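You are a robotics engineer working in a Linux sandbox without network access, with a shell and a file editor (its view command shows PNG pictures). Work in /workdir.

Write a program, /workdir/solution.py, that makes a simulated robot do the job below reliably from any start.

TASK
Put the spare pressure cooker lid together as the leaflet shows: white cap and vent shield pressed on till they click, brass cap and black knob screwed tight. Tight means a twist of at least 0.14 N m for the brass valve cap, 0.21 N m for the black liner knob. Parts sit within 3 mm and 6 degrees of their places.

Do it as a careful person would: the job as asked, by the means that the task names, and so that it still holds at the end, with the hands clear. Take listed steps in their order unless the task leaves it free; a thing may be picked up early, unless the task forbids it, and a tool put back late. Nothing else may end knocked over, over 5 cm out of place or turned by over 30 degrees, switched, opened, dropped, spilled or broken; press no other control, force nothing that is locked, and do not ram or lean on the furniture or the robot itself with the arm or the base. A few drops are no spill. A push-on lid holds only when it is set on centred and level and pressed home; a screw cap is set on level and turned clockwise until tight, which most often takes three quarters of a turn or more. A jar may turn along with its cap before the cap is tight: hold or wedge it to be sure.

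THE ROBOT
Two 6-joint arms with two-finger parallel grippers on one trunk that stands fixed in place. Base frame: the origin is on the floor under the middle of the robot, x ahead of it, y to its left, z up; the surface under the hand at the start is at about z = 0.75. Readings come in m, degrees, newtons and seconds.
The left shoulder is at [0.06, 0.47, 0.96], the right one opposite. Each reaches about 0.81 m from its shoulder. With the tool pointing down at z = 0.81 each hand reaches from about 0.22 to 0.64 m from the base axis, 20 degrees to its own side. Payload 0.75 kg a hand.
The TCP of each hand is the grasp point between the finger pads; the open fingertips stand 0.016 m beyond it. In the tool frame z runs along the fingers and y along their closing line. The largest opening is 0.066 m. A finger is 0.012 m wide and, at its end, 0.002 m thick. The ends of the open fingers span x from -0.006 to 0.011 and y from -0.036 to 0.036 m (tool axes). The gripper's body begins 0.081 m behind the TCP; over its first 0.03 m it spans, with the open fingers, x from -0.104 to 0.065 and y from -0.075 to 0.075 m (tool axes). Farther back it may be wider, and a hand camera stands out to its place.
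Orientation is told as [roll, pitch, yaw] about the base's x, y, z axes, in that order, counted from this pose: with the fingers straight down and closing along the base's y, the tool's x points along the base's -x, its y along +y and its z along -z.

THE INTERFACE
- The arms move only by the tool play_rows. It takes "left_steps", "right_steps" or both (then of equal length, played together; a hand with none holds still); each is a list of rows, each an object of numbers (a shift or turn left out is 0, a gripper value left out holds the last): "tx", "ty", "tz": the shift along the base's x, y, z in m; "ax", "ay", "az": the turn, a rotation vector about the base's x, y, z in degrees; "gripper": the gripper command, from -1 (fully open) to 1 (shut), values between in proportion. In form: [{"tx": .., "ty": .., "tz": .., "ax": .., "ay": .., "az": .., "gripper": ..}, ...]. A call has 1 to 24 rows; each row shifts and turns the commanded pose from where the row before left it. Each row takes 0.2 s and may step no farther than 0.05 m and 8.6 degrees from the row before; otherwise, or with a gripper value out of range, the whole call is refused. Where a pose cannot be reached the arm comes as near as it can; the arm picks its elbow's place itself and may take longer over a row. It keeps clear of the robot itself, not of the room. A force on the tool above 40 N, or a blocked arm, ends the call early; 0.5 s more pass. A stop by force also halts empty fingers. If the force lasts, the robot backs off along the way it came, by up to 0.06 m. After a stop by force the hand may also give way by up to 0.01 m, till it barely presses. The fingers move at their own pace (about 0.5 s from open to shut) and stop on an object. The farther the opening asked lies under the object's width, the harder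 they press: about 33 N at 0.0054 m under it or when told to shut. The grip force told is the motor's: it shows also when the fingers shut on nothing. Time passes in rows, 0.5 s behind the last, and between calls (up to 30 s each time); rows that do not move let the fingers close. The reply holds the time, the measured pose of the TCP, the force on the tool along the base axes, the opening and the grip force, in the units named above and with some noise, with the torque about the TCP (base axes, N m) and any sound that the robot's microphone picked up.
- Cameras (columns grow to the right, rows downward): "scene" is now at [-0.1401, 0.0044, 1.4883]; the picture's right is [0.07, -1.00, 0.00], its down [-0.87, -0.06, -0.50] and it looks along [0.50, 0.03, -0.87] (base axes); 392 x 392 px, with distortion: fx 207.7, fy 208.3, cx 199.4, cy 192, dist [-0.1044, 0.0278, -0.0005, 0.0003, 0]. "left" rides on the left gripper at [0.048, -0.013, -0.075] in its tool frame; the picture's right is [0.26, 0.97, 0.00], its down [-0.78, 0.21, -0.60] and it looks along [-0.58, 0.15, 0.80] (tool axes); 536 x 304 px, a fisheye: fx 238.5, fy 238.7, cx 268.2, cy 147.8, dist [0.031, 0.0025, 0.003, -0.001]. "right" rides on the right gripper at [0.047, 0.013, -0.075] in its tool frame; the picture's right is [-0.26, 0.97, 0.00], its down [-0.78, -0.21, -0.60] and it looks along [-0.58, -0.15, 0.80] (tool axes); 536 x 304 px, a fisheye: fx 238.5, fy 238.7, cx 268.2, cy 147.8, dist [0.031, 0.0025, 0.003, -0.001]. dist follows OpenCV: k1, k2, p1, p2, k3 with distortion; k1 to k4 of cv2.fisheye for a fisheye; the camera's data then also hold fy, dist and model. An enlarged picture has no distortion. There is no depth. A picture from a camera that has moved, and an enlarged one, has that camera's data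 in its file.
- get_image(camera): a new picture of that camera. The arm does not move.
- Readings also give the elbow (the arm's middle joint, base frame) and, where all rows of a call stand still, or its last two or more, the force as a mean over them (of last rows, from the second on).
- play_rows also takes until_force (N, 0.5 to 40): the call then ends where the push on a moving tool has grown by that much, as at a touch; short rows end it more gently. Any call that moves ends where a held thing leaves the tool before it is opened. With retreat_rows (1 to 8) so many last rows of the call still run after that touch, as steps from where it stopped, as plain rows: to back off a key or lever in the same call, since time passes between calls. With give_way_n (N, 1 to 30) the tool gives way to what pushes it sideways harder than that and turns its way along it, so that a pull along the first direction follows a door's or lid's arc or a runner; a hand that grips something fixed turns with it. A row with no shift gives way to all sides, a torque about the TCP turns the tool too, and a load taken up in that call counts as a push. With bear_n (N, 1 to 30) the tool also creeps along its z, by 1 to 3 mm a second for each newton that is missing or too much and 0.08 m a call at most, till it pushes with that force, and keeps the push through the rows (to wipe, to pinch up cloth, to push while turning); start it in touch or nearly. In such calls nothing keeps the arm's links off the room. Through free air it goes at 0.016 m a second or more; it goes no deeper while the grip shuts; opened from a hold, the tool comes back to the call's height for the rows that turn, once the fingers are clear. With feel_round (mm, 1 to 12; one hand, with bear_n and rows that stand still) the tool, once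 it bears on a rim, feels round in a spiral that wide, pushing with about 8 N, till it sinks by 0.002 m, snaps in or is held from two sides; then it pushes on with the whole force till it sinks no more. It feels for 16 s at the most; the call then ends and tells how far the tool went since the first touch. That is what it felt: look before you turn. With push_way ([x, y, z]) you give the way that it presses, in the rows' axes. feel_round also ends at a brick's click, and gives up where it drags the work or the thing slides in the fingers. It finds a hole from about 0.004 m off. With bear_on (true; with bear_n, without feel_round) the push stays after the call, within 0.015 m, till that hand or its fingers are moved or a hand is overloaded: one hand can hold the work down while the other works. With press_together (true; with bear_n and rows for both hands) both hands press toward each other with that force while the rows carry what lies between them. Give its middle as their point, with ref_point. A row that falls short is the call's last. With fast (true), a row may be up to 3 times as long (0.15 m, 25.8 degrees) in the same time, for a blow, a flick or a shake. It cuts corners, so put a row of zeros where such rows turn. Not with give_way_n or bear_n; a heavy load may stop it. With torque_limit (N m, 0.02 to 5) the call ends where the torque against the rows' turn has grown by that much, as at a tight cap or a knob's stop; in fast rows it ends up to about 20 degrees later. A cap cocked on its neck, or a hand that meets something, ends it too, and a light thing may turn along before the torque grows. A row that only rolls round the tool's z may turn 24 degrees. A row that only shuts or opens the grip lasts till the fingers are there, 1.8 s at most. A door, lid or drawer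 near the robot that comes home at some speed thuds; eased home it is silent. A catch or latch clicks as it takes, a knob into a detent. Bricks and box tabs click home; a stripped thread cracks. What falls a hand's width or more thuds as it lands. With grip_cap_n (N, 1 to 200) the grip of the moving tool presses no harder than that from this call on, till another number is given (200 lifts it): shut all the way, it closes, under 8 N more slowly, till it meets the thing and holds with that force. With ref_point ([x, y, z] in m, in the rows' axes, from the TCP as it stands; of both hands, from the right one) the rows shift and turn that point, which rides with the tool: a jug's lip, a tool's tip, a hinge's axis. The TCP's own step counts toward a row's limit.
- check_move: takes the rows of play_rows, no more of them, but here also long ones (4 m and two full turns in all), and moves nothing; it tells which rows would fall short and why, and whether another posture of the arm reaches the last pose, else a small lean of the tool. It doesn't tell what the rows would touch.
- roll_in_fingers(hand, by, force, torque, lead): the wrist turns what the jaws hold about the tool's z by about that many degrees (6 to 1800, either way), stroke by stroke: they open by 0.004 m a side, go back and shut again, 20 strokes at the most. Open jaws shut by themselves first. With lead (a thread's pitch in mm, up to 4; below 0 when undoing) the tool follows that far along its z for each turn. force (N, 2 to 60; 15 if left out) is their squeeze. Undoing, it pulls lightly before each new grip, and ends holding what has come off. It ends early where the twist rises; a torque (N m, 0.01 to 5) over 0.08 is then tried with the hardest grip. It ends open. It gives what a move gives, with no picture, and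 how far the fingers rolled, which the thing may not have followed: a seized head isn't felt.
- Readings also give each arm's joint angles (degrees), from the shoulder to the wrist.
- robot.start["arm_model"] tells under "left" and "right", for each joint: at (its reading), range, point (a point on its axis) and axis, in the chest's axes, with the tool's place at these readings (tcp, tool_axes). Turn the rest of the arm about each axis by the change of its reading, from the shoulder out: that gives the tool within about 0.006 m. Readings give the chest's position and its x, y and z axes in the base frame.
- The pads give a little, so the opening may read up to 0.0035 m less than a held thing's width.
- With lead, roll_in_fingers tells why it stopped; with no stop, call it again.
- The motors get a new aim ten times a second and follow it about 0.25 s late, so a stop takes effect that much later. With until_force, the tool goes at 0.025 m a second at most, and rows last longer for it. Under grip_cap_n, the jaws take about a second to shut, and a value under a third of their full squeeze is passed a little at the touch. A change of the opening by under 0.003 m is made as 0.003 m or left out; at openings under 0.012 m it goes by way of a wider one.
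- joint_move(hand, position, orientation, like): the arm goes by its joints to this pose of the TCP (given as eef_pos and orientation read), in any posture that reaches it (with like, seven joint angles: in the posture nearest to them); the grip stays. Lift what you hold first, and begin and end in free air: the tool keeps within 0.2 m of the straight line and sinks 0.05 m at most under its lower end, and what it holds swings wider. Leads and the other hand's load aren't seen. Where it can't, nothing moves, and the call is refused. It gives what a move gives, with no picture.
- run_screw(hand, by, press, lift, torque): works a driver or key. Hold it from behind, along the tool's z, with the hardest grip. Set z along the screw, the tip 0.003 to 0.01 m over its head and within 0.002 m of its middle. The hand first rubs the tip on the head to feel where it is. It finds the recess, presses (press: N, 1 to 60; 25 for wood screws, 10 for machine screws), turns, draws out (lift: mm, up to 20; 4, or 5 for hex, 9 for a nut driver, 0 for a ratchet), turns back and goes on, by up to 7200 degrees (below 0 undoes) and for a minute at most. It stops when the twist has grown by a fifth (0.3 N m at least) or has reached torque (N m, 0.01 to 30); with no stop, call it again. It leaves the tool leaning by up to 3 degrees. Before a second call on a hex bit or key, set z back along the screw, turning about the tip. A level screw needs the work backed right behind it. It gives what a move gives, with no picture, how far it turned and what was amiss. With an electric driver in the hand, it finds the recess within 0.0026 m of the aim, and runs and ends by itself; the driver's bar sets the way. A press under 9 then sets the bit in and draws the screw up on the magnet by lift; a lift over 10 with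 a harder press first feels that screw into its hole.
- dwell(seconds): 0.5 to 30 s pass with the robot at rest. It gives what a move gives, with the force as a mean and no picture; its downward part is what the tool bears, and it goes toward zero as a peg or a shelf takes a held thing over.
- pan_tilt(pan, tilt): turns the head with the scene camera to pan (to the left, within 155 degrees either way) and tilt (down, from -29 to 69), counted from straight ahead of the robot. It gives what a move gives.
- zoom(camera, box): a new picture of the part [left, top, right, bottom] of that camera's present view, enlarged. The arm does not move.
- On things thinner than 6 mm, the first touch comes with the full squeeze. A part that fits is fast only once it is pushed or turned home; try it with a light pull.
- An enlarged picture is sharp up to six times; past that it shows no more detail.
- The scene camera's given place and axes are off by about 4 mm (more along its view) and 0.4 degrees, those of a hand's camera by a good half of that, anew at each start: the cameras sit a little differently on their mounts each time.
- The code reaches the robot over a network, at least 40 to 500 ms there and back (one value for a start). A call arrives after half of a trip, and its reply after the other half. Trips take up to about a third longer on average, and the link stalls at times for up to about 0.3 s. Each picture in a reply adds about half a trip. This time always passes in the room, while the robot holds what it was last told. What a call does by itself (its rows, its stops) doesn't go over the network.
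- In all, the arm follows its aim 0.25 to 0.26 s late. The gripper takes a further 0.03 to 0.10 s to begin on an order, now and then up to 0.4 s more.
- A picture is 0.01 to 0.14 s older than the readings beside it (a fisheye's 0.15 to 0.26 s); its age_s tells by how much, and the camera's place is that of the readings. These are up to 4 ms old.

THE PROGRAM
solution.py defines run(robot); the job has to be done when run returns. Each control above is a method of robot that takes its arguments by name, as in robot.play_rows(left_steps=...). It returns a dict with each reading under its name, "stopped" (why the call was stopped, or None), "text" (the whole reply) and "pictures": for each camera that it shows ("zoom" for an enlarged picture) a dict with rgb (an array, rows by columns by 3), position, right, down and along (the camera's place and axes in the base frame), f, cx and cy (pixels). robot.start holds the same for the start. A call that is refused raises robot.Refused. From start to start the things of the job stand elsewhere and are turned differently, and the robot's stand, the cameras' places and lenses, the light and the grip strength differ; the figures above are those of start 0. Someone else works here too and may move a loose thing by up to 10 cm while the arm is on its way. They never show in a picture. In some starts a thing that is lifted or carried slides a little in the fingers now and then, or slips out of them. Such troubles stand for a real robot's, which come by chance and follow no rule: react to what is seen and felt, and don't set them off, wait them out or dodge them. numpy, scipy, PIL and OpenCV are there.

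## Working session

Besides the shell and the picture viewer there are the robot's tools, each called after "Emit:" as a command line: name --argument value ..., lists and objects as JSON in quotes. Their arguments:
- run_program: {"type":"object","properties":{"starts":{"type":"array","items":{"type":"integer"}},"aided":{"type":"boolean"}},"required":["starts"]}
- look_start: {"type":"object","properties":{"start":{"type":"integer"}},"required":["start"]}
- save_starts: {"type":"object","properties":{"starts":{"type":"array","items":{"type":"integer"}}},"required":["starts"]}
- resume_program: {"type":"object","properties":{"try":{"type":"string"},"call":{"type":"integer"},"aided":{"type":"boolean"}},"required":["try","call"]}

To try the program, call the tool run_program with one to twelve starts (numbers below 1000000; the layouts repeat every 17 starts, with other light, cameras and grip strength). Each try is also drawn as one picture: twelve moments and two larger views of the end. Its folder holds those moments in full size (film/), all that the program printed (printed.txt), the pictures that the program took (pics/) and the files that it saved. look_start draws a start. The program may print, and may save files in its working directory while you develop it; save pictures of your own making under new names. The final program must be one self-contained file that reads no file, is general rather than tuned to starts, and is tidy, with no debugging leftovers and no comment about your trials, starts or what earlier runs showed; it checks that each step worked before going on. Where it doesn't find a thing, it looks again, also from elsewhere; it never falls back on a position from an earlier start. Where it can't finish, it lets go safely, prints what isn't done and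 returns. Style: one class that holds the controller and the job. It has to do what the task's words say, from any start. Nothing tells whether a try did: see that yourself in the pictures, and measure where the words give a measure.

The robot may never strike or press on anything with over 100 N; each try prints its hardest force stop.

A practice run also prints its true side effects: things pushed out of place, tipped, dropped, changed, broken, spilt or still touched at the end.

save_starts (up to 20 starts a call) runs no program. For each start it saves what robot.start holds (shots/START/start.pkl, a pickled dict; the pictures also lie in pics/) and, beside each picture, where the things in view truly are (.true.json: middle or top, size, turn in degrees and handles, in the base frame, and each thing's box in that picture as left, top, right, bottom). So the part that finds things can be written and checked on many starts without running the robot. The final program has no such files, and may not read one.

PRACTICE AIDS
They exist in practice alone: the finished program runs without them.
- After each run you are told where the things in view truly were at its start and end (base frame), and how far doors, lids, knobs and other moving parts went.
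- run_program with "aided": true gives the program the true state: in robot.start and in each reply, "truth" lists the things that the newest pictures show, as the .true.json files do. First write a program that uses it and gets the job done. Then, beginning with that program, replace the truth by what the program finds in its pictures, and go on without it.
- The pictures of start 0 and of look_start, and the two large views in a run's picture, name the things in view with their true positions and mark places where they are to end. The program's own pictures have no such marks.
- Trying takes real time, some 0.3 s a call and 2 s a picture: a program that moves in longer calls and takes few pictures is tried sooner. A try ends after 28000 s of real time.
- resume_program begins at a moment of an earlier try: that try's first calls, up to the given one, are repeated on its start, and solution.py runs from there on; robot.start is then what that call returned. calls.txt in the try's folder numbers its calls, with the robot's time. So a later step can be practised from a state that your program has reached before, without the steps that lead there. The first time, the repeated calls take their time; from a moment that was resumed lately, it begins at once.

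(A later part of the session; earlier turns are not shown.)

```bash
cd /workdir && cat src/g_job.py src/z_run.py dev/hook.py dev/off.py exp/full.py lg.sh; ls exp
```

```text
    # Fitting

    def seat(self, part):
        """The pose at which a part is set on, less what it has been screwed down since."""
        return self.lid @ pose(p=part.place + max(part.rest - part.pitch * part.turned / (2 * np.pi), 0) * UP)

    def line_up(self, seat, height, within):
        """Bring the held part to a height over a pose in the lid's frame, by looking at both."""
        held = self.held
        self.refit_lid(held.hand)
        target = self.lid @ shift(z=height) @ seat @ held.grasp
        if norm(target[:3, 3] - self.true_pose(held.hand)[:3, 3]) > 4:
            self.line(held.hand, target, 3)
        self.settle(held.hand, target, inv(held.grasp)[:3, 3], within)

    def insert(self):
        """Lower the held part into its seat; where it stands on the edge, lift it and try a little to one side."""
        held, part = self.held, self.held.part
        clear, entry = part.clear - part.rest, part.entry - part.rest
        spins = np.zeros(1) if part.keyed else SPINS
        seat = self.carry(self.seat(part) @ pose(turn(2, spins)), clear + 10)
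        seat = inv(self.lid) @ seat
        self.line_up(seat, clear + 4, 1.0)
        for side in [(0, 0), (0, 0), (0.9, 0), (-0.9, 0), (0, 0.9), (0, -0.9)]:
            self.refit_held()
            self.line_up(shift(*side) @ seat, entry + 2, 0.45)
            for height in np.arange(entry - 1, -7, -2.5):
                reached = self.lower(self.lid @ shift(*side) @ seat, height)
                if reached > height + 4 or reached < 0.5 and not part.fixing:
                    break
            if reached < min(2.5, entry / 2):
                held.seated = True
                return
            self.line(held.hand, shift(z=entry + 3 - reached) @ self.true_pose(held.hand), 3)
        raise RuntimeError(f'the {part.name} does not go into its seat')

    def regrip(self, part):
        """Grip a part on its seat; one that is screwed, so that the hand has room for a long clockwise stroke."""
        self.map_heights(without=part)
        part.T = self.seat(part)
        pitch, holds = grasps(part)
        costs = grasp_costs(self.maps, part, part.T)
        room = np.minimum(np.maximum(1.2 - costs, 0).sum(-1), 16) - 3 * np.abs(pitch) - np.minimum(costs.min(-1), 50)
        side, kind = np.unravel_index((room - 99 * (np.abs(pitch - 25 * DEG) > 26 * DEG)).argmax(), room.shape)
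        hand, grasp = HANDS[side], holds[kind, costs[side, kind].argmin()]
        lead = self.stroke(part, hand, part.T @ grasp)[0] if part.fixing == 'screw' else 0
        self.reach_for(part, hand, pose(turn(2, lead)) @ grasp)
        self.held.seated = True

    def press(self, part):
        """Push harder and harder till the part clicks home."""
        if not self.held and not self.clicked:
            self.regrip(part)
        T = self.held and self.held_pose()
        for push in range(4, 29, 2):
            if not self.clicked:
                self.lower(T, 0, push)
        if not self.clicked:
            self.held.seated = False
            raise RuntimeError(f'the {part.name} did not click')
        part.fastened = True

    def stroke(self, part, hand, tool, lead=150 * DEG):
        """Where a long clockwise stroke round a part starts, at most lead before a tool pose, and where it ends."""
        angles = np.arange(-150 * DEG, lead + DEG, 2.5 * DEG)
        costs = np.r_[holding_costs(self.maps, part, hand, spun(tool, self.seat(part), angles)), np.inf]
        first = last = int(np.abs(angles).argmin())
        while angles[first] - angles[last] < STROKE and \
                min(costs[first + 1], costs[last - 1]) < max(1.1, min(costs[last:first + 1].min() + 0.4, 2.5)):
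            first, last = (first + 1, last) if costs[first + 1] < costs[last - 1] else (first, last - 1)
        return angles[first], angles[last]

    def twist(self, part, angle, push, torque):
        """One clockwise stroke in a single call, which also draws the lid back; true if the twist rose to a torque."""
        hand, axis = self.held.hand, pose(p=self.held_pose()[:3, 3])
        tool, shares = self.true_pose(hand), np.linspace(0, 1, 23)[1:]
        back = np.clip(0.5 * (self.lid_home - self.lid[:3, 3]), -3, 3) * (1, 1, 0) * angle / STROKE
        path = pose(p=np.minimum(3 * shares, 1)[:, None] * back) @ spun(tool, axis, -angle * shares)
        stopped = self.follow(hand, path, push, torque_limit=torque)
        part.turned -= np.arctan2(*(self.true_pose(hand) @ inv(tool))[1::-1, 0])
        return stopped

    def wind_back(self, part, grasp):
        """Open the fingers, go back round the part and grip it anew; returns the length of the next stroke."""
        self.relax()
        hand = self.open_fingers()
        tool, axis = self.true_pose(hand), pose(p=part.T[:3, 3])
        first, last = self.stroke(part, hand, tool)
        self.follow(hand, spun(tool, axis, np.linspace(0, first, int(abs(first) / (7 * DEG)) + 2)))
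        self.anchor(hand)
        self.refit_lid(hand, part)
        self.map_heights(without=part)
        spin = np.arctan2(*(self.true_pose(hand) @ inv(grasp))[1::-1, 0])
        part.T = pose(turn(2, spin), self.seat(part)[:3, 3])
        self.settle(hand, part.T @ grasp, within=1.3)
        self.grip(part, hand, grasp)
        self.held.seated = True
        return first - last

    def screw(self, part):
        """Turn the part clockwise in quick, light strokes till it is snug, then in slow ones till it is twice felt tight."""
        if self.held:
            self.twist(part, -self.stroke(part, self.held.hand, self.true_pose(self.held.hand), 0)[1], 5, SNUG)
            self.let_go()
        self.regrip(part)
        hand, grasp, push, snug, felt_tight = self.held.hand, self.held.grasp, 4, False, 0
        angle = -self.stroke(part, hand, self.true_pose(hand), 0)[1]
        for _ in range(45):
            if snug:
                stopped = self.twist(part, min(angle, 35 * DEG), push, 2 * part.torque)
                snug = stopped or self.readings[hand + '_moment'][2] > part.torque + 0.1
                felt_tight += snug
            else:
                snug = self.twist(part, angle, push, SNUG)
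            if felt_tight == 2:
                part.fastened = True
                return
            lid, angle = self.lid, self.wind_back(part, grasp)
            if difference(self.lid, lid)[5] < -10 * DEG:   # the lid turned along, so it is held down harder
                push = min(push + 5, 19)
        raise RuntimeError(f'the {part.name} does not get tight')

    def height_over_place(self, part, hand):
        """How far over its place a hand's camera sees a part sit squarely; infinite if it does not."""
        view = self.refit_lid(hand, part)
        place = self.lid @ pose(p=part.place)
        points, tangents = outline(part.shape, apply(inv(place), view.T[:3, 3]), 2 / scale(view, place[:3, 3]))
        seen = ~covered(self.lid_shape() + LID_BULK, points + part.place, apply(inv(self.lid), view.T[:3, 3]))
        spread = [0.7, 0.7, 4, 2 * DEG, 2 * DEG, 2 * DEG]
        fit = max((align([view], (points[seen], tangents[seen]), shift(z=z) @ place, spread, windows=(4, 3, 2, 2))
                   for z in np.arange(-1.5, 8, 1.5)), key=lambda fit: fit.score)
        off = difference(fit.T, place)
        self.dbg = view, fit, (points[seen], tangents[seen]), off
        square = norm(off[:2]) < 2.8 and norm(off[3:5]) < (1.5 if part.large else 5) * DEG
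        return off[2] if square and fit.score * colour_match(view, part, fit.T) > 0.3 else np.inf

    def sits(self, part, slack):
        """Whether a part is seen at its place, or at most slack over it; if not at first, from other sides too."""
        centre, views = apply(self.lid, part.place + part.middle), []
        hand = min(HANDS, key=lambda hand: norm(self.true_pose(hand)[:3, 3] - centre))
        for attempt in range(3):
            if attempt or part.large or norm(self.true_pose(hand)[:3, 3] - centre) > 80:
                self.map_heights()
                hand = self.look_at(centre, 110 if part.large else 70, views)
            if self.height_over_place(part, hand) < slack + 2.2:
                return True
            views.append(SimpleNamespace(T=self.true_pose(hand) @ self.arms[hand].mount))
        return False

    def recover(self):
        """After a mishap, set down what is still held and lift both hands."""
        held = self.held
        for hand in HANDS:
            if held and held.hand == hand and (held.seated or self.opening(hand) < held.part.width - 8):
                self.open_fingers()
            self.anchor(hand)
            if np.abs(self.read_joints(hand) - PARKED[hand]).max() > 5 * DEG:
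                self.line(hand, backed_off(self.true_pose(hand), 25), 5)
        if self.held:
            held.part.T = self.held_pose()
            self.put_down(np.array(self.stages(held.part)))

    def fit(self, part):
        """Do one step of the leaflet and see that it is done, trying again as needed."""
        for attempt in range(6):
            try:
                if attempt:
                    self.recover()
                if not (attempt and self.sits(part, part.rest if part.fixing else 0)):
                    part.fastened, part.turned = False, 0.0
                    self.fetch(part)
                    self.clicked = False
                    self.insert()
                if part.fixing and not part.fastened:
                    getattr(self, part.fixing)(part)
                if self.held:
                    self.let_go()
                if self.sits(part, 0):
                    part.fitted = True
                    return
            except Exception as trouble:
                print(f'{part.name}: {trouble}')
        raise RuntimeError(f'the {part.name} could not be fitted')

    def leave(self):
        """Let go of everything safely and draw both hands back."""
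        try:
            self.recover()
        except Exception as trouble:
            print(trouble)
        for hand in HANDS:
            try:
                if self.held and self.held.hand == hand:
                    self.let_go()
                self.park(hand)
            except Exception as trouble:
                print(trouble)

    def prepare(self):
        """Survey the work, if need be again with the head turned another way."""
        for pan, tilt in (0, 48), (6, 54), (-6, 44):
            try:
                return self.survey(pan, tilt)
            except Exception as trouble:
                print(f'survey: {trouble}')
        raise RuntimeError('the work could not be made out')

    def assemble(self):
        """The whole job."""
        try:
            self.prepare()
            for part in self.parts:
                self.fit(part)
        except RuntimeError as trouble:
            print(trouble)
        self.leave()
        missing = [part.name for part in self.loose_parts()]
        print('Not fitted: ' + ', '.join(missing) if missing else 'The lid is put together.')


def run(robot):
    LidAssembler(robot).assemble()


# ---- development hooks
import pickle, time, traceback
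np.set_printoptions(precision=2, suppress=True, linewidth=200)
_LOG = []; _S = SimpleNamespace(job=None, n=0, truth={}, f=None, data=[], t0=time.time())
def log(*a):
    if _S.f is None: _S.f = open('log.txt', 'w')
    print(f'[{_S.n} {_S.job.readings["time_s"]:.0f}s]' if _S.job else '', *a, file=_S.f, flush=True)
def slim(v): return SimpleNamespace(**{k: x for k, x in vars(v).items() if k not in ('gx', 'gy', 'smooth', 'maps')})
def fat(v):
    w = make_view(v.rgb, v.f, v.centre, v.T); vars(w).update(vars(v)); return w
def dump(name, obj): pickle.dump(obj, open(name + '.pkl', 'wb'))
def overlay(view, items, z=1):
    im = cv2.resize(view.rgb[:, :, ::-1], None, fx=z, fy=z, interpolation=cv2.INTER_CUBIC).copy()
    for c in cv2.findContours(view.hidden.copy(), cv2.RETR_LIST, cv2.CHAIN_APPROX_SIMPLE)[0]: cv2.polylines(im, [(c * z).astype(np.int32)], True, (255, 160, 0), 1)
    for (shape, T), col in zip(items, [(255, 0, 255), (0, 255, 255), (255, 255, 0), (0, 0, 255)] * 9):
        uv = traced(view, shape, T, 5 / z / scale(view, T[:3, 3]))[1]
        for u in uv[in_picture(view, uv)]: cv2.circle(im, tuple(np.round(((u + .5) * z - .5) * 8).astype(int)), 7, col, -1, cv2.LINE_AA, 3)
    return im
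def snap(tag, view, items, text=''):
    im = overlay(view, items); cv2.putText(im, f'{_S.n} {tag} {text}', (3, 14), 0, .5, (0, 0, 0), 3); cv2.putText(im, f'{_S.n} {tag} {text}', (3, 14), 0, .5, (0, 255, 255), 1)
    cv2.imwrite(f'v{_S.n:04d}_{tag}.jpg', im)
def desc(T): return f'{np.round(T[:3, 3], 1)} lean {lean(T) / DEG:.1f} az {np.arctan2(T[1, 2], T[0, 2]) / DEG:.0f} yaw {np.arctan2(T[1, 0], T[0, 0]) / DEG:.1f}'
def wrap_method(name, after=None, before=None):
    old = getattr(LidAssembler, name, None)
    if old is None: return
    def new(self, *a, **k):
        _S.job = self
        if before: before(self, *a, **k)
        r = old(self, *a, **k)
        if after: after(self, r, *a, **k)
        return r
    setattr(LidAssembler, name, new)
def _call(self, r, control, **k):
    _S.n += 1
    for t in r.get('truth') or []: _S.truth[t['name']] = dict(t, n=_S.n)
    if r.get('stopped'): log('STOPPED', control, r['stopped'])
    known = ('time_s', 'left_', 'right_', 'chest', 'head pan', 'truth')
    extra = [l for l in r['text'].splitlines() if l.strip() and not l.startswith(known) and 'joints allow' not in l]
    if extra and control not in ('zoom', 'get_image'): log('TEXT', control, ' | '.join(extra)[:400])
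wrap_method('call', _call)
TN=dict(zip(['red float','white cap','plunger','brass cap','vent shield','sealing ring','liner plate','black knob'],['red float','white float cap','safety valve plunger','brass valve cap','vent shield','blue sealing ring','aluminum liner plate','black liner knob']))
DU = np.r_[1, 1, 1, DEG, DEG, DEG]
def truth_pose(name):
    t = _S.truth[TN.get(name, name)]; return np.array(t['centre']) * 1000, t
def tr(name):
    if TN.get(name, name) not in _S.truth: return ''
    c, t = truth_pose(name); return f'(truth {c} tilt {t["tilt"]} yaw {t["yaw"]} @{t["n"]})'
def _view(s, r, *a, **k): _S.view = r
wrap_method('hand_view', _view)
wrap_method('sight_lid', lambda s, r, view, doubt: log('lid', round(r.score, 2), desc(r.T)) if r.score < .5 else 0)
wrap_method('calibrate_mount', lambda s, r, h: log('mount', h, r) if not r else 0)
wrap_method('calibrate', lambda s, r: log('calib', desc(s.lid), tr('spare cooker lid'), *[s.arms[h].errors / DEG for h in HANDS], s.gains))
wrap_method('find_small', lambda s, r, wanted, *a: log('leads', [(p.name, [(round(float(f.score), 2), apply(f.T, p.middle).round()) for f in p.leads[:2]]) for p in wanted]))
wrap_method('inspect', lambda s, r, p, lead: (log('inspect', p.name, r, *((apply(p.T, p.middle).round(1), f'lean {lean(p.T)/DEG:.1f}') if r else ()), tr(p.name)), snap('insp', _S.view, [(p.shape, p.T if r else lead)], p.name)))
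def _plan(s, r, p, **k):
    if r is None: return log('PLAN none', p.name)
    h, g, T, last = r.hand, r.grasp, r.goal, r.last
    log('PLAN', p.name, h, 'last' if last else 'stage', f'pitch {np.arctan2(np.hypot(*g[:2, 2]), -g[2, 2]) / DEG * -np.sign(g[2, 0]):.0f}', 'q pick', (joints(h, p.T @ g) / DEG).round(), 'put', (joints(h, T @ g) / DEG).round(), desc(T))
wrap_method('plan', _plan)
def _pre(s, *a, **k): _S.old = SimpleNamespace(lid=s.lid, grasp=s.held.grasp if s.held else None)
wrap_method('settle', lambda s, r, h, *a, **k: log(f' settle {_S.n - _S.n0}x', r / DU), lambda s, *a, **k: setattr(_S, 'n0', _S.n))
wrap_method('fingers', lambda s, r, h, o: log(f' fingers {o:.1f} -> {r:.1f} F {s.readings[h + "_grip_force"]}'))
def forces(s, h): return f'F {np.array(s.readings[h + "_contact_force"])} M {np.array(s.readings[h + "_moment"])}'
def _lower(s, r, T, depth, force=0):
    h = s.held.hand; log(f' lower to {depth:.1f} push {force:.0f} -> {r:.1f}', (difference(s.true_pose(h) @ inv(s.held.grasp), T) / DU).round(1), forces(s, h))
wrap_method('lower', _lower)

def save(j, tag=''):
    dump(f'state{_S.n}{tag}', ({k: v for k, v in vars(j).items() if k not in ('robot', 'maps', 'readings', 'bare_heights', 'dbg')}, _S.n, _S.truth))
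def begin(robot, path=None):
    if path is None:
        j = LidAssembler(robot); _S.job = j
        for t in robot.start.get('truth') or []: _S.truth[t['name']] = dict(t, n=0)
        return j
    j = LidAssembler.__new__(LidAssembler); _S.job = j
    state, _S.n, _S.truth = pickle.load(open(path, 'rb')); vars(j).update(state)
    for p, q in zip(j.parts, leaflet_parts()):
        vars(p).update({k: v for k, v in vars(q).items() if k not in vars(p) or k not in ('T', 'fitted', 'fastened', 'leads', 'failed_grasps', 'turned')})
    vars(j).setdefault('clicked', False); vars(j).setdefault('lid_home', j.lid[:3, 3])
    j.robot, j.readings = robot, dict(robot.start); j.bare_heights = workstation(j.board); j.map_heights(without=j.held.part if j.held else None)
    return j

def _hop(s, r, p, h):
    v, fit, pts, off = s.dbg; log(f'SITS {p.name} {r:.1f} score {fit.score:.2f} col {colour_match(v, p, fit.T):.2f}', (off / DU).round(1), tr(p.name), tr('spare cooker lid')); snap('sits', v, [(pts, fit.T)], f'{r:.1f} {fit.score:.2f}')
wrap_method('height_over_place', _hop)
wrap_method('twist', lambda s, r, p, a, push, tq: log(f'TWIST {a / DEG:.0f} {r} push {push} limit {tq:.2f} total {p.turned / DEG:.0f}', forces(s, s.held.hand), 'q', (s.read_joints(s.held.hand) / DEG).round(), tr(p.name), tr('spare cooker lid')))
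wrap_method('fit', lambda s, r, p: (log('FITTED', p.name, f'real {time.time() - _S.t0:.0f}'), save(s)))
wrap_method('recover', None, lambda s: log('RECOVER'))
def print(*a, _p=print, **k):
    if 'file' not in k:
        log('PRINT', *a)
        import sys
        if sys.exc_info()[0] not in (None, RuntimeError): log(traceback.format_exc())
    _p(*a, **k)

def snaps(tag, views, items, text=''):
    ims = [overlay(v, items) for v in views]; h = max(len(i) for i in ims)
    im = np.hstack([cv2.resize(i, (h, h)) for i in ims])
    for c, w in (((0, 0, 0), 3), ((0, 255, 255), 1)): cv2.putText(im, f'{_S.n} {tag} {text}', (3, 34), 0, .6, c, w)
    cv2.imwrite(f'v{_S.n:04d}_{tag}.jpg', im)
def wrap_always(name, after):
    old = getattr(LidAssembler, name)
    def new(s, *a, **k):
        was = SimpleNamespace(lid=s.lid, grasp=s.held.grasp if s.held else None, T={p.name: p.T for p in s.parts}); s.dbg = None
        try: return old(s, *a, **k)
        finally:
            if s.dbg is not None: after(s, was, s.dbg[0], s.dbg[1], *a, **k)
    setattr(LidAssembler, name, new)
wrap_always('refit_loose', lambda s, was, vs, f, h, p: (log(f' loose {f.score:.2f}', difference(f.T, was.T[p.name], p.middle) / DU), snaps('loose', vs, [(p.shape, f.T)], f'{p.name} {f.score:.2f}')))
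wrap_always('refit_held', lambda s, was, vs, f: (log(f' held {f.score:.2f}', difference(inv(s.held.grasp), inv(was.grasp), s.held.part.grip) / DU), snaps('held', vs, [(s.held.part.shape, f.T)], f'{f.score:.2f}')))
wrap_always('refit_lid', lambda s, was, vs, f, *a: (log(f' lidfit {f.score:.2f}', difference(f.T, was.lid) / DU), snaps('lid', vs, [(s.dbg[2], f.T)], f'{f.score:.2f}')))
wrap_method('grip', lambda s, r, p, h, g: log(' gripped', tr('spare cooker lid')) if p.turned else 0)
wrap_method('survey', lambda s, r, *a: (log('SURVEYED', f'real {time.time() - _S.t0:.0f}'), save(s)))
wrap_method('sweep', lambda s, r, *a: log('SWEPT', r), lambda s, p, st: log('SWEEP', p.name))
wrap_method('open_fingers', lambda s, r: log(' released', *[tr(p.name) for p in s.parts if p is _S.part]) if not _S.part.turned else 0, lambda s: setattr(_S, 'part', s.held.part))
import sys, json, pickle, glob, time
sys.path.append("/workdir"); from mont import mont
src=open('/workdir/solution.py').read()
exec(compile(src,'solution','exec'))
def load_state(run, n=None):
    fs=sorted(glob.glob(f'/workdir/runs/{run}/state*.pkl'), key=lambda f:int(f.split('state')[-1][:-4]))
    if n is not None: fs=[f for f in fs if int(f.split('state')[-1][:-4])<=n]
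    j=LidAssembler.__new__(LidAssembler); st,nn,truth=pickle.load(open(fs[-1],'rb')); vars(j).update(st)
    for p, q in zip(j.parts, leaflet_parts()):
        vars(p).update({k: v for k, v in vars(q).items() if k not in vars(p) or k not in ('T', 'fitted', 'fastened', 'leads', 'failed_grasps', 'turned')})
    j.bare_heights=workstation(j.board); j.map_heights(); _S.truth=truth
    return j
def pic(run,n):
    zs=[int(l.split()[0]) for l in open(f'/workdir/runs/{run}/calls.txt') if l.split()[-1]=='zoom']
    ps=sorted(int(f.split('/')[-1][:-9]) for f in glob.glob(f'/workdir/runs/{run}/pics/*_zoom.png'))
    n=ps[zs.index(n)-(len(zs)-len(ps))]
    d=json.load(open(f'/workdir/runs/{run}/pics/{n:03d}_zoom.json')); d['rgb']=cv2.imread(f'/workdir/runs/{run}/pics/{n:03d}_zoom.png')[:,:,::-1].copy(); return d
def tool_view(j,run,n,hand,opening):
    p=pic(run,n); arm=j.arms[hand]
    v=make_view(np.clip(p['rgb']*j.gains[hand],0,255).astype(np.uint8),p['f'],(p['cx'],p['cy']),camera_pose(p))
    v.q=joints(hand,v.T@inv(arm.given_mount)); v.tool=j.true_pose(hand,v.q); v.T=v.tool@arm.mount
    for piece in (np.vstack([FINGER_TIP, FINGER_ROOT]), np.vstack([FINGER_ROOT, FINGER_CARRIER])):
        for finger in both_fingers(piece, opening): hide(v, apply(v.tool, finger), 3)
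    return v
def run(robot):
    begin(robot).assemble()
#!/bin/bash
# lg.sh run from to [width]
sed 's/tilt 0 //g; s/(truth/(/g; s/@[0-9]*//g; s/limit //; s/  */ /g; s/\[ /[/g' /workdir/runs/$1/log.txt | grep -v "TEXT play_rows stopped" | awk -F'[][ ]' -v a=$2 -v b=$3 '$2>=a && $2<=b' | cut -c1-${4:-170}
e1.py
e10.py
e11.py
e12.py
e13.py
e14.py
e15.py
e16.py
e17.py
e18.py
e19.py
e2.py
e3.py
e4.py
e5.py
e6.py
e7.py
e8.py
e9.py
full.py
kin.py
lib0.py
vis0.py
```

```bash
cd /workdir && ls runs | tail -5; grep -n "SURVEYED\|FITTED\|PRINT" runs/031_start{2,7,21,16}/log.txt | cut -c1-150 | head -70
```

```text
030_start51
031_start16
031_start2
031_start21
031_start7
runs/031_start2/log.txt:10:[83 194s] SURVEYED real 175
runs/031_start2/log.txt:48:[147 291s] FITTED red float real 281
runs/031_start2/log.txt:93:[240 459s] FITTED white cap real 455
runs/031_start2/log.txt:119:[281 515s] FITTED plunger real 521
runs/031_start2/log.txt:242:[436 831s] FITTED brass cap real 969
runs/031_start2/log.txt:294:[509 960s] FITTED vent shield real 1138
runs/031_start2/log.txt:318:[556 1020s] FITTED sealing ring real 1230
runs/031_start2/log.txt:349:[611 1098s] FITTED liner plate real 1356
runs/031_start2/log.txt:713:[1085 2044s] PRINT black knob: the black knob does not get tight
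runs/031_start2/log.txt:746:[1126 2124s] FITTED black knob real 3097
runs/031_start2/log.txt:748:[1131 2136s] PRINT The lid is put together.
runs/031_start7/log.txt:10:[82 185s] SURVEYED real 173
runs/031_start7/log.txt:66:[186 379s] FITTED red float real 353
runs/031_start7/log.txt:109:[251 488s] FITTED white cap real 483
runs/031_start7/log.txt:136:[288 543s] FITTED plunger real 552
runs/031_start7/log.txt:247:[433 835s] FITTED brass cap real 975
runs/031_start7/log.txt:284:[485 915s] FITTED vent shield real 1105
runs/031_start7/log.txt:295:[509 957s] PRINT sealing ring: the sealing ring does not show between the fingers
runs/031_start7/log.txt:321:[569 1075s] PRINT sealing ring: the sealing ring sits badly in the fingers
runs/031_start7/log.txt:360:[652 1229s] PRINT sealing ring: the sealing ring sits badly in the fingers
runs/031_start7/log.txt:365:[667 1257s] PRINT sealing ring: the sealing ring sits badly in the fingers
runs/031_start7/log.txt:370:[682 1286s] PRINT sealing ring: the sealing ring sits badly in the fingers
runs/031_start7/log.txt:375:[697 1313s] PRINT sealing ring: the sealing ring sits badly in the fingers
runs/031_start7/log.txt:376:[697 1313s] PRINT the sealing ring could not be fitted
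runs/031_start7/log.txt:381:[712 1340s] PRINT the sealing ring sits badly in the fingers
runs/031_start7/log.txt:384:[716 1353s] PRINT Not fitted: sealing ring, liner plate, black knob
runs/031_start21/log.txt:9:[74 151s] SURVEYED real 148
runs/031_start21/log.txt:35:[115 214s] FITTED red float real 213
runs/031_start21/log.txt:65:[160 281s] FITTED white cap real 298
runs/031_start21/log.txt:92:[201 347s] FITTED plunger real 370
runs/031_start21/log.txt:491:[658 1118s] PRINT brass cap: the brass cap does not get tight
runs/031_start21/log.txt:528:[695 1166s] FITTED brass cap real 1605
runs/031_start21/log.txt:589:[783 1304s] FITTED vent shield real 1778
runs/031_start21/log.txt:599:[801 1326s] PRINT sealing ring: the sealing ring sits badly in the fingers
runs/031_start21/log.txt:640:[876 1440s] FITTED sealing ring real 1974
runs/031_start21/log.txt:667:[934 1531s] PRINT liner plate: the fingers do not get round the liner plate
runs/031_start21/log.txt:705:[998 1626s] FITTED liner plate real 2205
runs/031_start21/log.txt:917:[1258 2138s] FITTED black knob real 3052
runs/031_start21/log.txt:919:[1263 2149s] PRINT The lid is put together.
runs/031_start16/log.txt:10:[80 183s] SURVEYED real 165
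runs/031_start16/log.txt:37:[120 238s] FITTED red float real 227
runs/031_start16/log.txt:40:[122 242s] PRINT white cap: no hand can bring the white cap to its place
runs/031_start16/log.txt:50:[134 267s] PRINT white cap: no hand can bring the white cap to its place
runs/031_start16/log.txt:60:[146 291s] PRINT white cap: no hand can bring the white cap to its place
runs/031_start16/log.txt:70:[158 315s] PRINT white cap: no hand can bring the white cap to its place
runs/031_start16/log.txt:80:[170 339s] PRINT white cap: no hand can bring the white cap to its place
runs/031_start16/log.txt:90:[182 363s] PRINT white cap: no hand can bring the white cap to its place
runs/031_start16/log.txt:91:[182 363s] PRINT the white cap could not be fitted
runs/031_start16/log.txt:93:[187 375s] PRINT Not fitted: white cap, plunger, brass cap, vent shield, sealing ring, liner plate, black knob
```

```bash
cd /workdir && ./lg.sh 031_start7 485 660 200; echo; ./lg.sh 031_start2 509 611 200
```

```text
[485 915s] lidfit 0.68 [-0.2 0.33 0.13 0.09 0.25 -0.06]
[485 915s] SITS vent shield 0.2 score 0.67 col 1.00 [0.1 -0.2 0.2 0.3 -0. 0. ] ( [568. -124. 811.] yaw -99.0 ) ( [537. -168. 797.] yaw -89.0 )
[485 915s] FITTED vent shield real 1105
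[489 928s] inspect sealing ring True [612. 184.1 773.3] lean 0.4 ( [611. 181. 772.] yaw 12.0 )
[489 928s] PLAN sealing ring left stage pitch -30 q pick [-21. 43. 84. -39. 49. -87.] put [-44. 36. 101. -26. 65. -36.] [275. 60. 750.] lean 0.0 az -7 yaw -82.5
[490 929s] fingers 26.3 -> 28.0 F 0.1
[495 938s] loose 0.55 [1.54 0.59 -0.69 0.23 0.09 -0.03]
[498 940s] loose 0.57 [-0.3 0.67 0.66 -0.3 -0.47 -0.03]
[498 940s] settle 0x [-0.25 0.67 -1.57 -0.41 -0.31 0.3 ]
[500 944s] settle 1x [0.2 0.4 -0.14 -0.06 0.29 0.19]
[501 945s] fingers 0.0 -> 10.1 F 33.0
[504 947s] held 0.60 [1.03 -0.97 1.5 -0.05 0.68 0.8 ]
[509 957s] held 0.16 [0. 0. 0. 0. 0. 0.]
[509 957s] PRINT sealing ring: the sealing ring does not show between the fingers
[509 957s] RECOVER
[517 970s] held 0.65 [-4.12 -0.51 15.1 0.94 12.13 0.78]
[521 978s] held 0.65 [0.02 -0.02 0.51 0.12 -0.15 0.15]
[523 982s] settle 1x [-0.03 1.06 -0.07 -0.12 0.23 0.77]
[524 983s] lower to 0.0 push 0 -> 1.9 [0.1 -0.9 1.9 -0.1 -0.1 -0.5] F [0.4 0.4 8.9] M [-0.11 0.29 -0.29]
[525 985s] lower to -2.0 push 0 -> 1.9 [0.2 -1.1 1.9 -0.3 -0.1 -0.5] F [-4.2 4.2 11.8] M [-0.11 -0.15 -0.03]
[526 986s] fingers 26.3 -> 25.9 F 0.1
[526 986s] released ( [499. 115. 772.] yaw 9.0 )
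[531 1001s] lidfit 0.65 [-0.09 -0.14 -0.3 0.01 -0.14 -0.19]
[531 1001s] SITS sealing ring inf score 0.33 col 0.00 [-0. -0.1 -1.9 -0.1 0.6 -0. ] ( [499. 115. 772.] yaw 9.0 ) ( [537. -168. 797.] yaw -89.0 )
[533 1006s] lidfit 0.62 [-0.25 0.81 0.2 0.27 0.08 0.22]
[533 1006s] SITS sealing ring inf score 0.30 col 0.06 [-0.2 0.1 -1.4 -0.5 -0.2 -0. ] ( [499. 115. 772.] yaw 9.0 ) ( [537. -168. 797.] yaw -89.0 )
[536 1015s] lidfit 0.66 [-0.07 -0.89 0.15 -0.12 0.04 -0.14]
[536 1015s] SITS sealing ring inf score 0.27 col 0.00 [-0.1 -0.1 -1.6 1.1 -0.2 -0. ] ( [499. 115. 772.] yaw 9.0 ) ( [537. -168. 797.] yaw -89.0 )
[543 1036s] inspect sealing ring True [499.4 117.5 773.1] lean 0.3 ( [499. 115. 772.] yaw 9.0 )
[543 1036s] PLAN sealing ring left stage pitch 0 q pick [-33. 38. 86. -0. 56. -55.] put [-50. 35. 96. 0. 49. -5.] [275. 60. 750.] lean 0.0 az 24 yaw -67.5
[544 1037s] fingers 26.3 -> 25.9 F 0.0
[548 1042s] loose 0.54 [1.25 -0.27 -0.34 -0.41 -0.15 0.03]
[551 1045s] loose 0.51 [0.1 0.47 0.2 -0.04 -0.09 0.01]
[552 1047s] settle 1x [0.27 -0.68 0.29 -0.13 -0.16 0.03]
[556 1053s] settle 3x [-0.15 0.05 -0.29 0.22 0.08 0.16]
[557 1054s] fingers 0.0 -> 9.9 F 32.9
[560 1056s] held 0.54 [-2.61 0.65 -0.29 -0.15 -0.16 -0.63]
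[565 1066s] held 0.46 [2.98 0.46 14.59 0.78 16.16 -0.52]
[569 1075s] held 0.40 [-1.42 0.61 -4.66 2. 7.67 -1.48]
[569 1075s] PRINT sealing ring: the sealing ring sits badly in the fingers
[569 1075s] RECOVER
[576 1087s] held 0.49 [0.82 -0.58 1.45 -1.15 0.25 0.95]
[585 1101s] settle 8x [-0.98 0.3 -4.34 -0.17 0.12 0.14]
[586 1102s] lower to 0.0 push 0 -> 7.3 [1.1 -0.4 7.3 0.2 -0.2 -0.2] F [-11.7 7.4 25.5] M [0.35 0.37 0.1 ]
[587 1104s] lower to -2.0 push 0 -> 7.3 [1.3 -0.4 7.3 0.3 -0.4 -0.2] F [-13.3 9.4 27.6] M [0.24 0.4 0.03]
[588 1106s] fingers 26.3 -> 25.9 F 0.0
[588 1106s] released ( [500. 118. 772.] yaw 12.0 )
[593 1121s] lidfit 0.64 [0.38 0.3 -0.11 -0.14 -0.13 -0.02]
[593 1121s] SITS sealing ring inf score 0.34 col 0.00 [-0.1 -0.1 -2. -0.1 0.4 -0. ] ( [500. 118. 772.] yaw 12.0 ) ( [537. -169. 797.] yaw -89.0 )
[595 1126s] lidfit 0.63 [0.05 0.49 0.16 0.27 0.1 0.14]
[595 1126s] SITS sealing ring inf score 0.31 col 0.05 [-0. -0. -2.3 0.2 0. -0. ] ( [500. 118. 772.] yaw 12.0 ) ( [537. -169. 797.] yaw -89.0 )
[598 1135s] lidfit 0.66 [-0.36 -0.82 -0.22 -0.12 0.04 -0.12]
[598 1135s] SITS sealing ring inf score 0.26 col 0.00 [-0.3 -0. -1.5 1.1 -0.1 -0. ] ( [500. 118. 772.] yaw 12.0 ) ( [537. -169. 797.] yaw -89.0 )
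[601 1142s] inspect sealing ring True [500.6 121.7 772.2] lean 0.2 ( [500. 118. 772.] yaw 12.0 )
[601 1142s] PLAN sealing ring left stage pitch 0 q pick [-32. 38. 86. -0. 55. -54.] put [-50. 35. 96. 0. 49. -5.] [275. 60. 750.] lean 0.0 az -3 yaw -67.5
[602 1144s] fingers 26.3 -> 25.9 F 0.1
[609 1158s] loose 0.52 [1.81 -1.08 0.51 -0.09 -0.51 0.02]
[612 1160s] loose 0.53 [0.06 0.34 0.39 -0.01 0.27 -0.02]
[613 1162s] settle 1x [0.46 -0.11 1.11 -0.09 -0.06 0.11]
[614 1164s] settle 0x [-0.33 0.05 0.71 -0.08 -0.06 -0.16]
[615 1165s] fingers 0.0 -> 9.4 F 32.9
[618 1167s] held 0.53 [-0.65 1.03 0.07 -0. -0.16 -1.04]
[623 1176s] held 0.44 [3.04 0.63 11.04 2.95 15.66 -0.89]
[627 1184s] held 0.57 [-0.72 1. 1.43 -1.63 0.95 -1.18]
[628 1187s] settle 0x [-0.04 -0.88 0.47 -0.12 0.1 0.59]
[629 1188s] lower to 0.0 push 0 -> 0.6 [0.5 0.9 0.6 -0.1 -0. -0.3] F [-0.3 0.1 3.3] M [0.13 0.19 -0.11]
[630 1190s] lower to -2.0 push 0 -> 0.5 [0.6 0.8 0.5 -0.2 0.1 -0.2] F [-2.7 3.5 11.1] M [0.3 0.07 -0.09]
[631 1192s] fingers 26.3 -> 26.4 F 0.1
[631 1192s] released ( [273. 60. 760.] yaw -56.0 )
[634 1198s] inspect sealing ring True [275.2 62.2 760.9] lean 0.1 ( [273. 60. 760.] yaw -56.0 )
[634 1198s] PLAN sealing ring right last pitch 15 q pick [60. 42. 82. -6. 41. 19.] put [23. 38. 80. -3. 48. 9.] [538.4 -165.4 801.3] lean 0.2 az 80 yaw -28.9
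[635 1200s] fingers 26.3 -> 25.9 F 0.2
[642 1218s] loose 0.56 [-1. 0.47 -0.74 0.12 0.05 0. ]
[645 1220s] loose 0.53 [-0.04 0.29 1.58 -0.86 -0.14 0.06]
[646 1222s] settle 1x [-0.6 1.01 0.08 -0.12 -0.19 0.22]
[648 1226s] settle 1x [-0.05 -0.37 0.27 0.11 -0. 0.31]
[649 1227s] fingers 0.0 -> 9.4 F 33.3
[652 1229s] held 0.56 [6.57 0.43 5.62 2.6 0.16 -1.39]
[652 1229s] PRINT sealing ring: the sealing ring sits badly in the fingers
[652 1229s] RECOVER
[659 1241s] held 0.56 [-1.74 0.12 -6.69 -0.82 -4.29 0.19]

[509 960s] lidfit 0.62 [-0.06 0.21 -0.21 0.1 -0.14 0.51]
[509 960s] SITS vent shield 0.2 score 0.69 col 1.00 [0.3 0.1 0.2 -0. -0.4 0. ] ( [560. 71. 811.] yaw -115.0 ) ( [525. 29. 797.] yaw -94.0 )
[509 960s] FITTED vent shield real 1138
[511 965s] inspect sealing ring True [665.3 368.6 771.5] lean 0.2 ( [661. 367. 772.] yaw 90.0 )
[511 965s] PLAN sealing ring left last pitch 25 q pick [-11. 41. 86. 31. 43. -77.] put [-41. 42. 75. 21. 45. -50.] [529.9 29.8 800.8] lean 0.4 az 96 yaw -48.3
[512 966s] fingers 26.3 -> 26.7 F 0.1
[516 972s] loose 0.55 [0.97 -0.1 0.23 0.29 -0.38 0.02]
[519 974s] loose 0.56 [0.05 0.46 0.16 0.06 -0.05 0.01]
[520 976s] settle 1x [-0.48 0.52 -0.39 0.08 -0.2 0.17]
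[522 979s] settle 1x [0.2 -0.36 0.06 -0.24 0. -0.18]
[523 980s] fingers 0.0 -> 10.2 F 33.0
[526 982s] held 0.55 [0.14 0.09 0.3 0.29 -0.02 -0.13]
[530 988s] held 0.48 [-0.12 0.05 0.02 0.05 1.02 -0.13]
[532 988s] lidfit 0.56 [0.47 0.14 0.42 -0.32 -0.28 0.19]
[536 996s] settle 3x [0.34 -0.02 0.83 0.01 0.11 -0.01]
[538 996s] held 0.56 [-0.46 -0.38 -1.6 -0.43 -0.44 0.48]
[540 996s] lidfit 0.55 [-0.02 -0.29 0.04 -0.15 0.02 0.04]
[548 1008s] settle 8x [-0.07 0.53 -0.65 -0.03 0.07 0.3 ]
[549 1010s] lower to 7.0 push 0 -> 7.1 [-2. -1.2 7.1 0.1 0.1 -0.5] F [-1.3 1.7 1.9] M [0.33 0.07 0.06]
[550 1011s] lower to 4.5 push 0 -> 6.2 [-0.4 -1.3 6.2 -0.2 -0.1 0. ] F [0.5 -0.3 2. ] M [0.23 0.19 0.09]
[551 1012s] lower to 2.0 push 0 -> 0.6 [-1.8 -0.5 0.6 -0.2 0.1 -0.2] F [2.9 -3.3 3.2] M [0.2 0.38 0.03]
[552 1014s] lower to -0.5 push 0 -> 0.1 [-1.2 -0.6 0.1 0.1 0.1 -0.3] F [-8.6 7.2 1.4] M [-0.08 -0.02 -0.12]
[553 1015s] fingers 15.9 -> 16.1 F 0.1
[553 1015s] released ( [525. 30. 808.] yaw 43.0 )
[556 1020s] lidfit 0.64 [0.55 2.05 -0.98 0.51 -0.19 0.27]
[556 1020s] SITS sealing ring 0.9 score 0.57 col 1.00 [-0.2 -1. 0.9 -0.4 0.7 -0. ] ( [525. 30. 808.] yaw 43.0 ) ( [525. 31. 797.] yaw -93.0 )
[556 1020s] FITTED sealing ring real 1230
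[560 1033s] inspect liner plate True [591.8 -214.3 770.6] lean 0.1 ( [585. -216. 771.] yaw -82.0 )
[560 1033s] PLAN liner plate right last pitch 30 q pick [19. 47. 77. 33. 38. -65.] put [47. 60. 41. 1. 49. -4.] [530.8 31.7 805.3] lean 0.6 az 144 yaw -2.8
[561 1036s] fingers 42.2 -> 41.5 F 0.1
[565 1041s] loose 0.79 [-0.33 0.34 0.52 0.11 0.04 0.04]
[568 1043s] loose 0.78 [-0.38 0.43 -0.09 0.04 -0.03 0.06]
[569 1045s] settle 1x [0.29 -0.74 0.04 -0.17 0.16 -0.21]
[572 1050s] settle 2x [0.05 -0.59 0.27 -0.32 -0.26 -0.06]
[573 1051s] fingers 0.0 -> 25.1 F 32.8
[576 1053s] held 0.82 [-0.53 -0.04 -0.25 0.28 -0.11 -0.17]
[580 1059s] held 0.73 [0.04 0.01 0.03 -0.08 -0.05 -0.03]
[582 1059s] lidfit 0.63 [-0.89 0.62 0.38 -0.03 0.41 -0.22]
[584 1064s] settle 1x [-0.1 0.45 1.46 0.06 -0.39 0.29]
[586 1064s] held 0.73 [-0.01 -0.02 0.06 0.08 0.05 -0.01]
[588 1064s] lidfit 0.75 [-0.19 0.19 0.15 0.15 0. 0.15]
[596 1076s] settle 8x [0.27 0.25 0.19 0.1 -0. -0.28]
[597 1078s] lower to 26.0 push 0 -> 24.9 [0.4 0.5 24.9 0.1 0.1 -0.1] F [4.2 5.1 1.1] M [-0.11 0.23 0.01]
[598 1079s] lower to 23.5 push 0 -> 21.5 [-0.3 -0.4 21.5 -0.2 0.1 0.2] F [-11. -11.2 -1.9] M [0.19 -0.27 -0.02]
[599 1081s] lower to 21.0 push 0 -> 19.4 [-0.4 -0.4 19.4 -0.1 0.3 -0.1] F [-10. -9.7 -0.6] M [0.27 -0.16 -0.02]
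[600 1082s] lower to 18.5 push 0 -> 16.4 [-0.4 -0.2 16.4 -0.2 0.1 0.3] F [-10.6 -11.7 -1.1] M [0.19 -0.28 0.03]
[601 1084s] lower to 16.0 push 0 -> 12.5 [-0.5 -0.3 12.5 -0.1 0.5 -0. ] F [-5. -4.7 -0.1] M [0.06 -0.09 -0.01]
[602 1085s] lower to 13.5 push 0 -> 11.1 [-0.3 -0.5 11.1 0. 0.4 0.1] F [5.2 3.2 0.8] M [-0.2 0.12 0. ]
[603 1086s] lower to 11.0 push 0 -> 9.7 [-0.4 -0.3 9.7 -0.3 0.2 0.1] F [-4.6 -4.2 1.1] M [-0.06 0.1 0.03]
[604 1088s] lower to 8.5 push 0 -> 6.9 [-0.6 -0.3 6.9 -0.2 0.3 -0. ] F [-3.1 -4.3 0.7] M [-0.17 0.05 0.02]
[605 1089s] lower to 6.0 push 0 -> 5.1 [-0.4 -0.3 5.1 -0.1 0.3 -0.2] F [-9. -9.4 -1.4] M [0.25 -0.16 -0.04]
[606 1090s] lower to 3.5 push 0 -> 1.7 [-0.5 -0.4 1.7 -0.3 0.1 0.1] F [0.1 0.9 1.4] M [-0.17 0.07 -0.01]
[607 1092s] lower to 1.0 push 0 -> 0.4 [-0.1 0.6 0.4 0.2 -0. -0.3] F [2.9 1.4 4. ] M [-0.03 0.02 -0.03]
[608 1093s] fingers 42.2 -> 42.2 F 0.1
[608 1093s] released ( [525. 31. 815.] yaw -93.0 )
[611 1098s] lidfit 0.54 [0.72 -0.39 -0.15 -0.1 -0.15 -0.26]
[611 1098s] SITS liner plate 0.2 score 0.73 col 1.00 [-0.3 0.3 0.2 0.2 0.3 0.2] ( [525. 31. 815.] yaw -93.0 ) ( [525. 31. 797.] yaw -93.0 )
[611 1098s] FITTED liner plate real 1356
```

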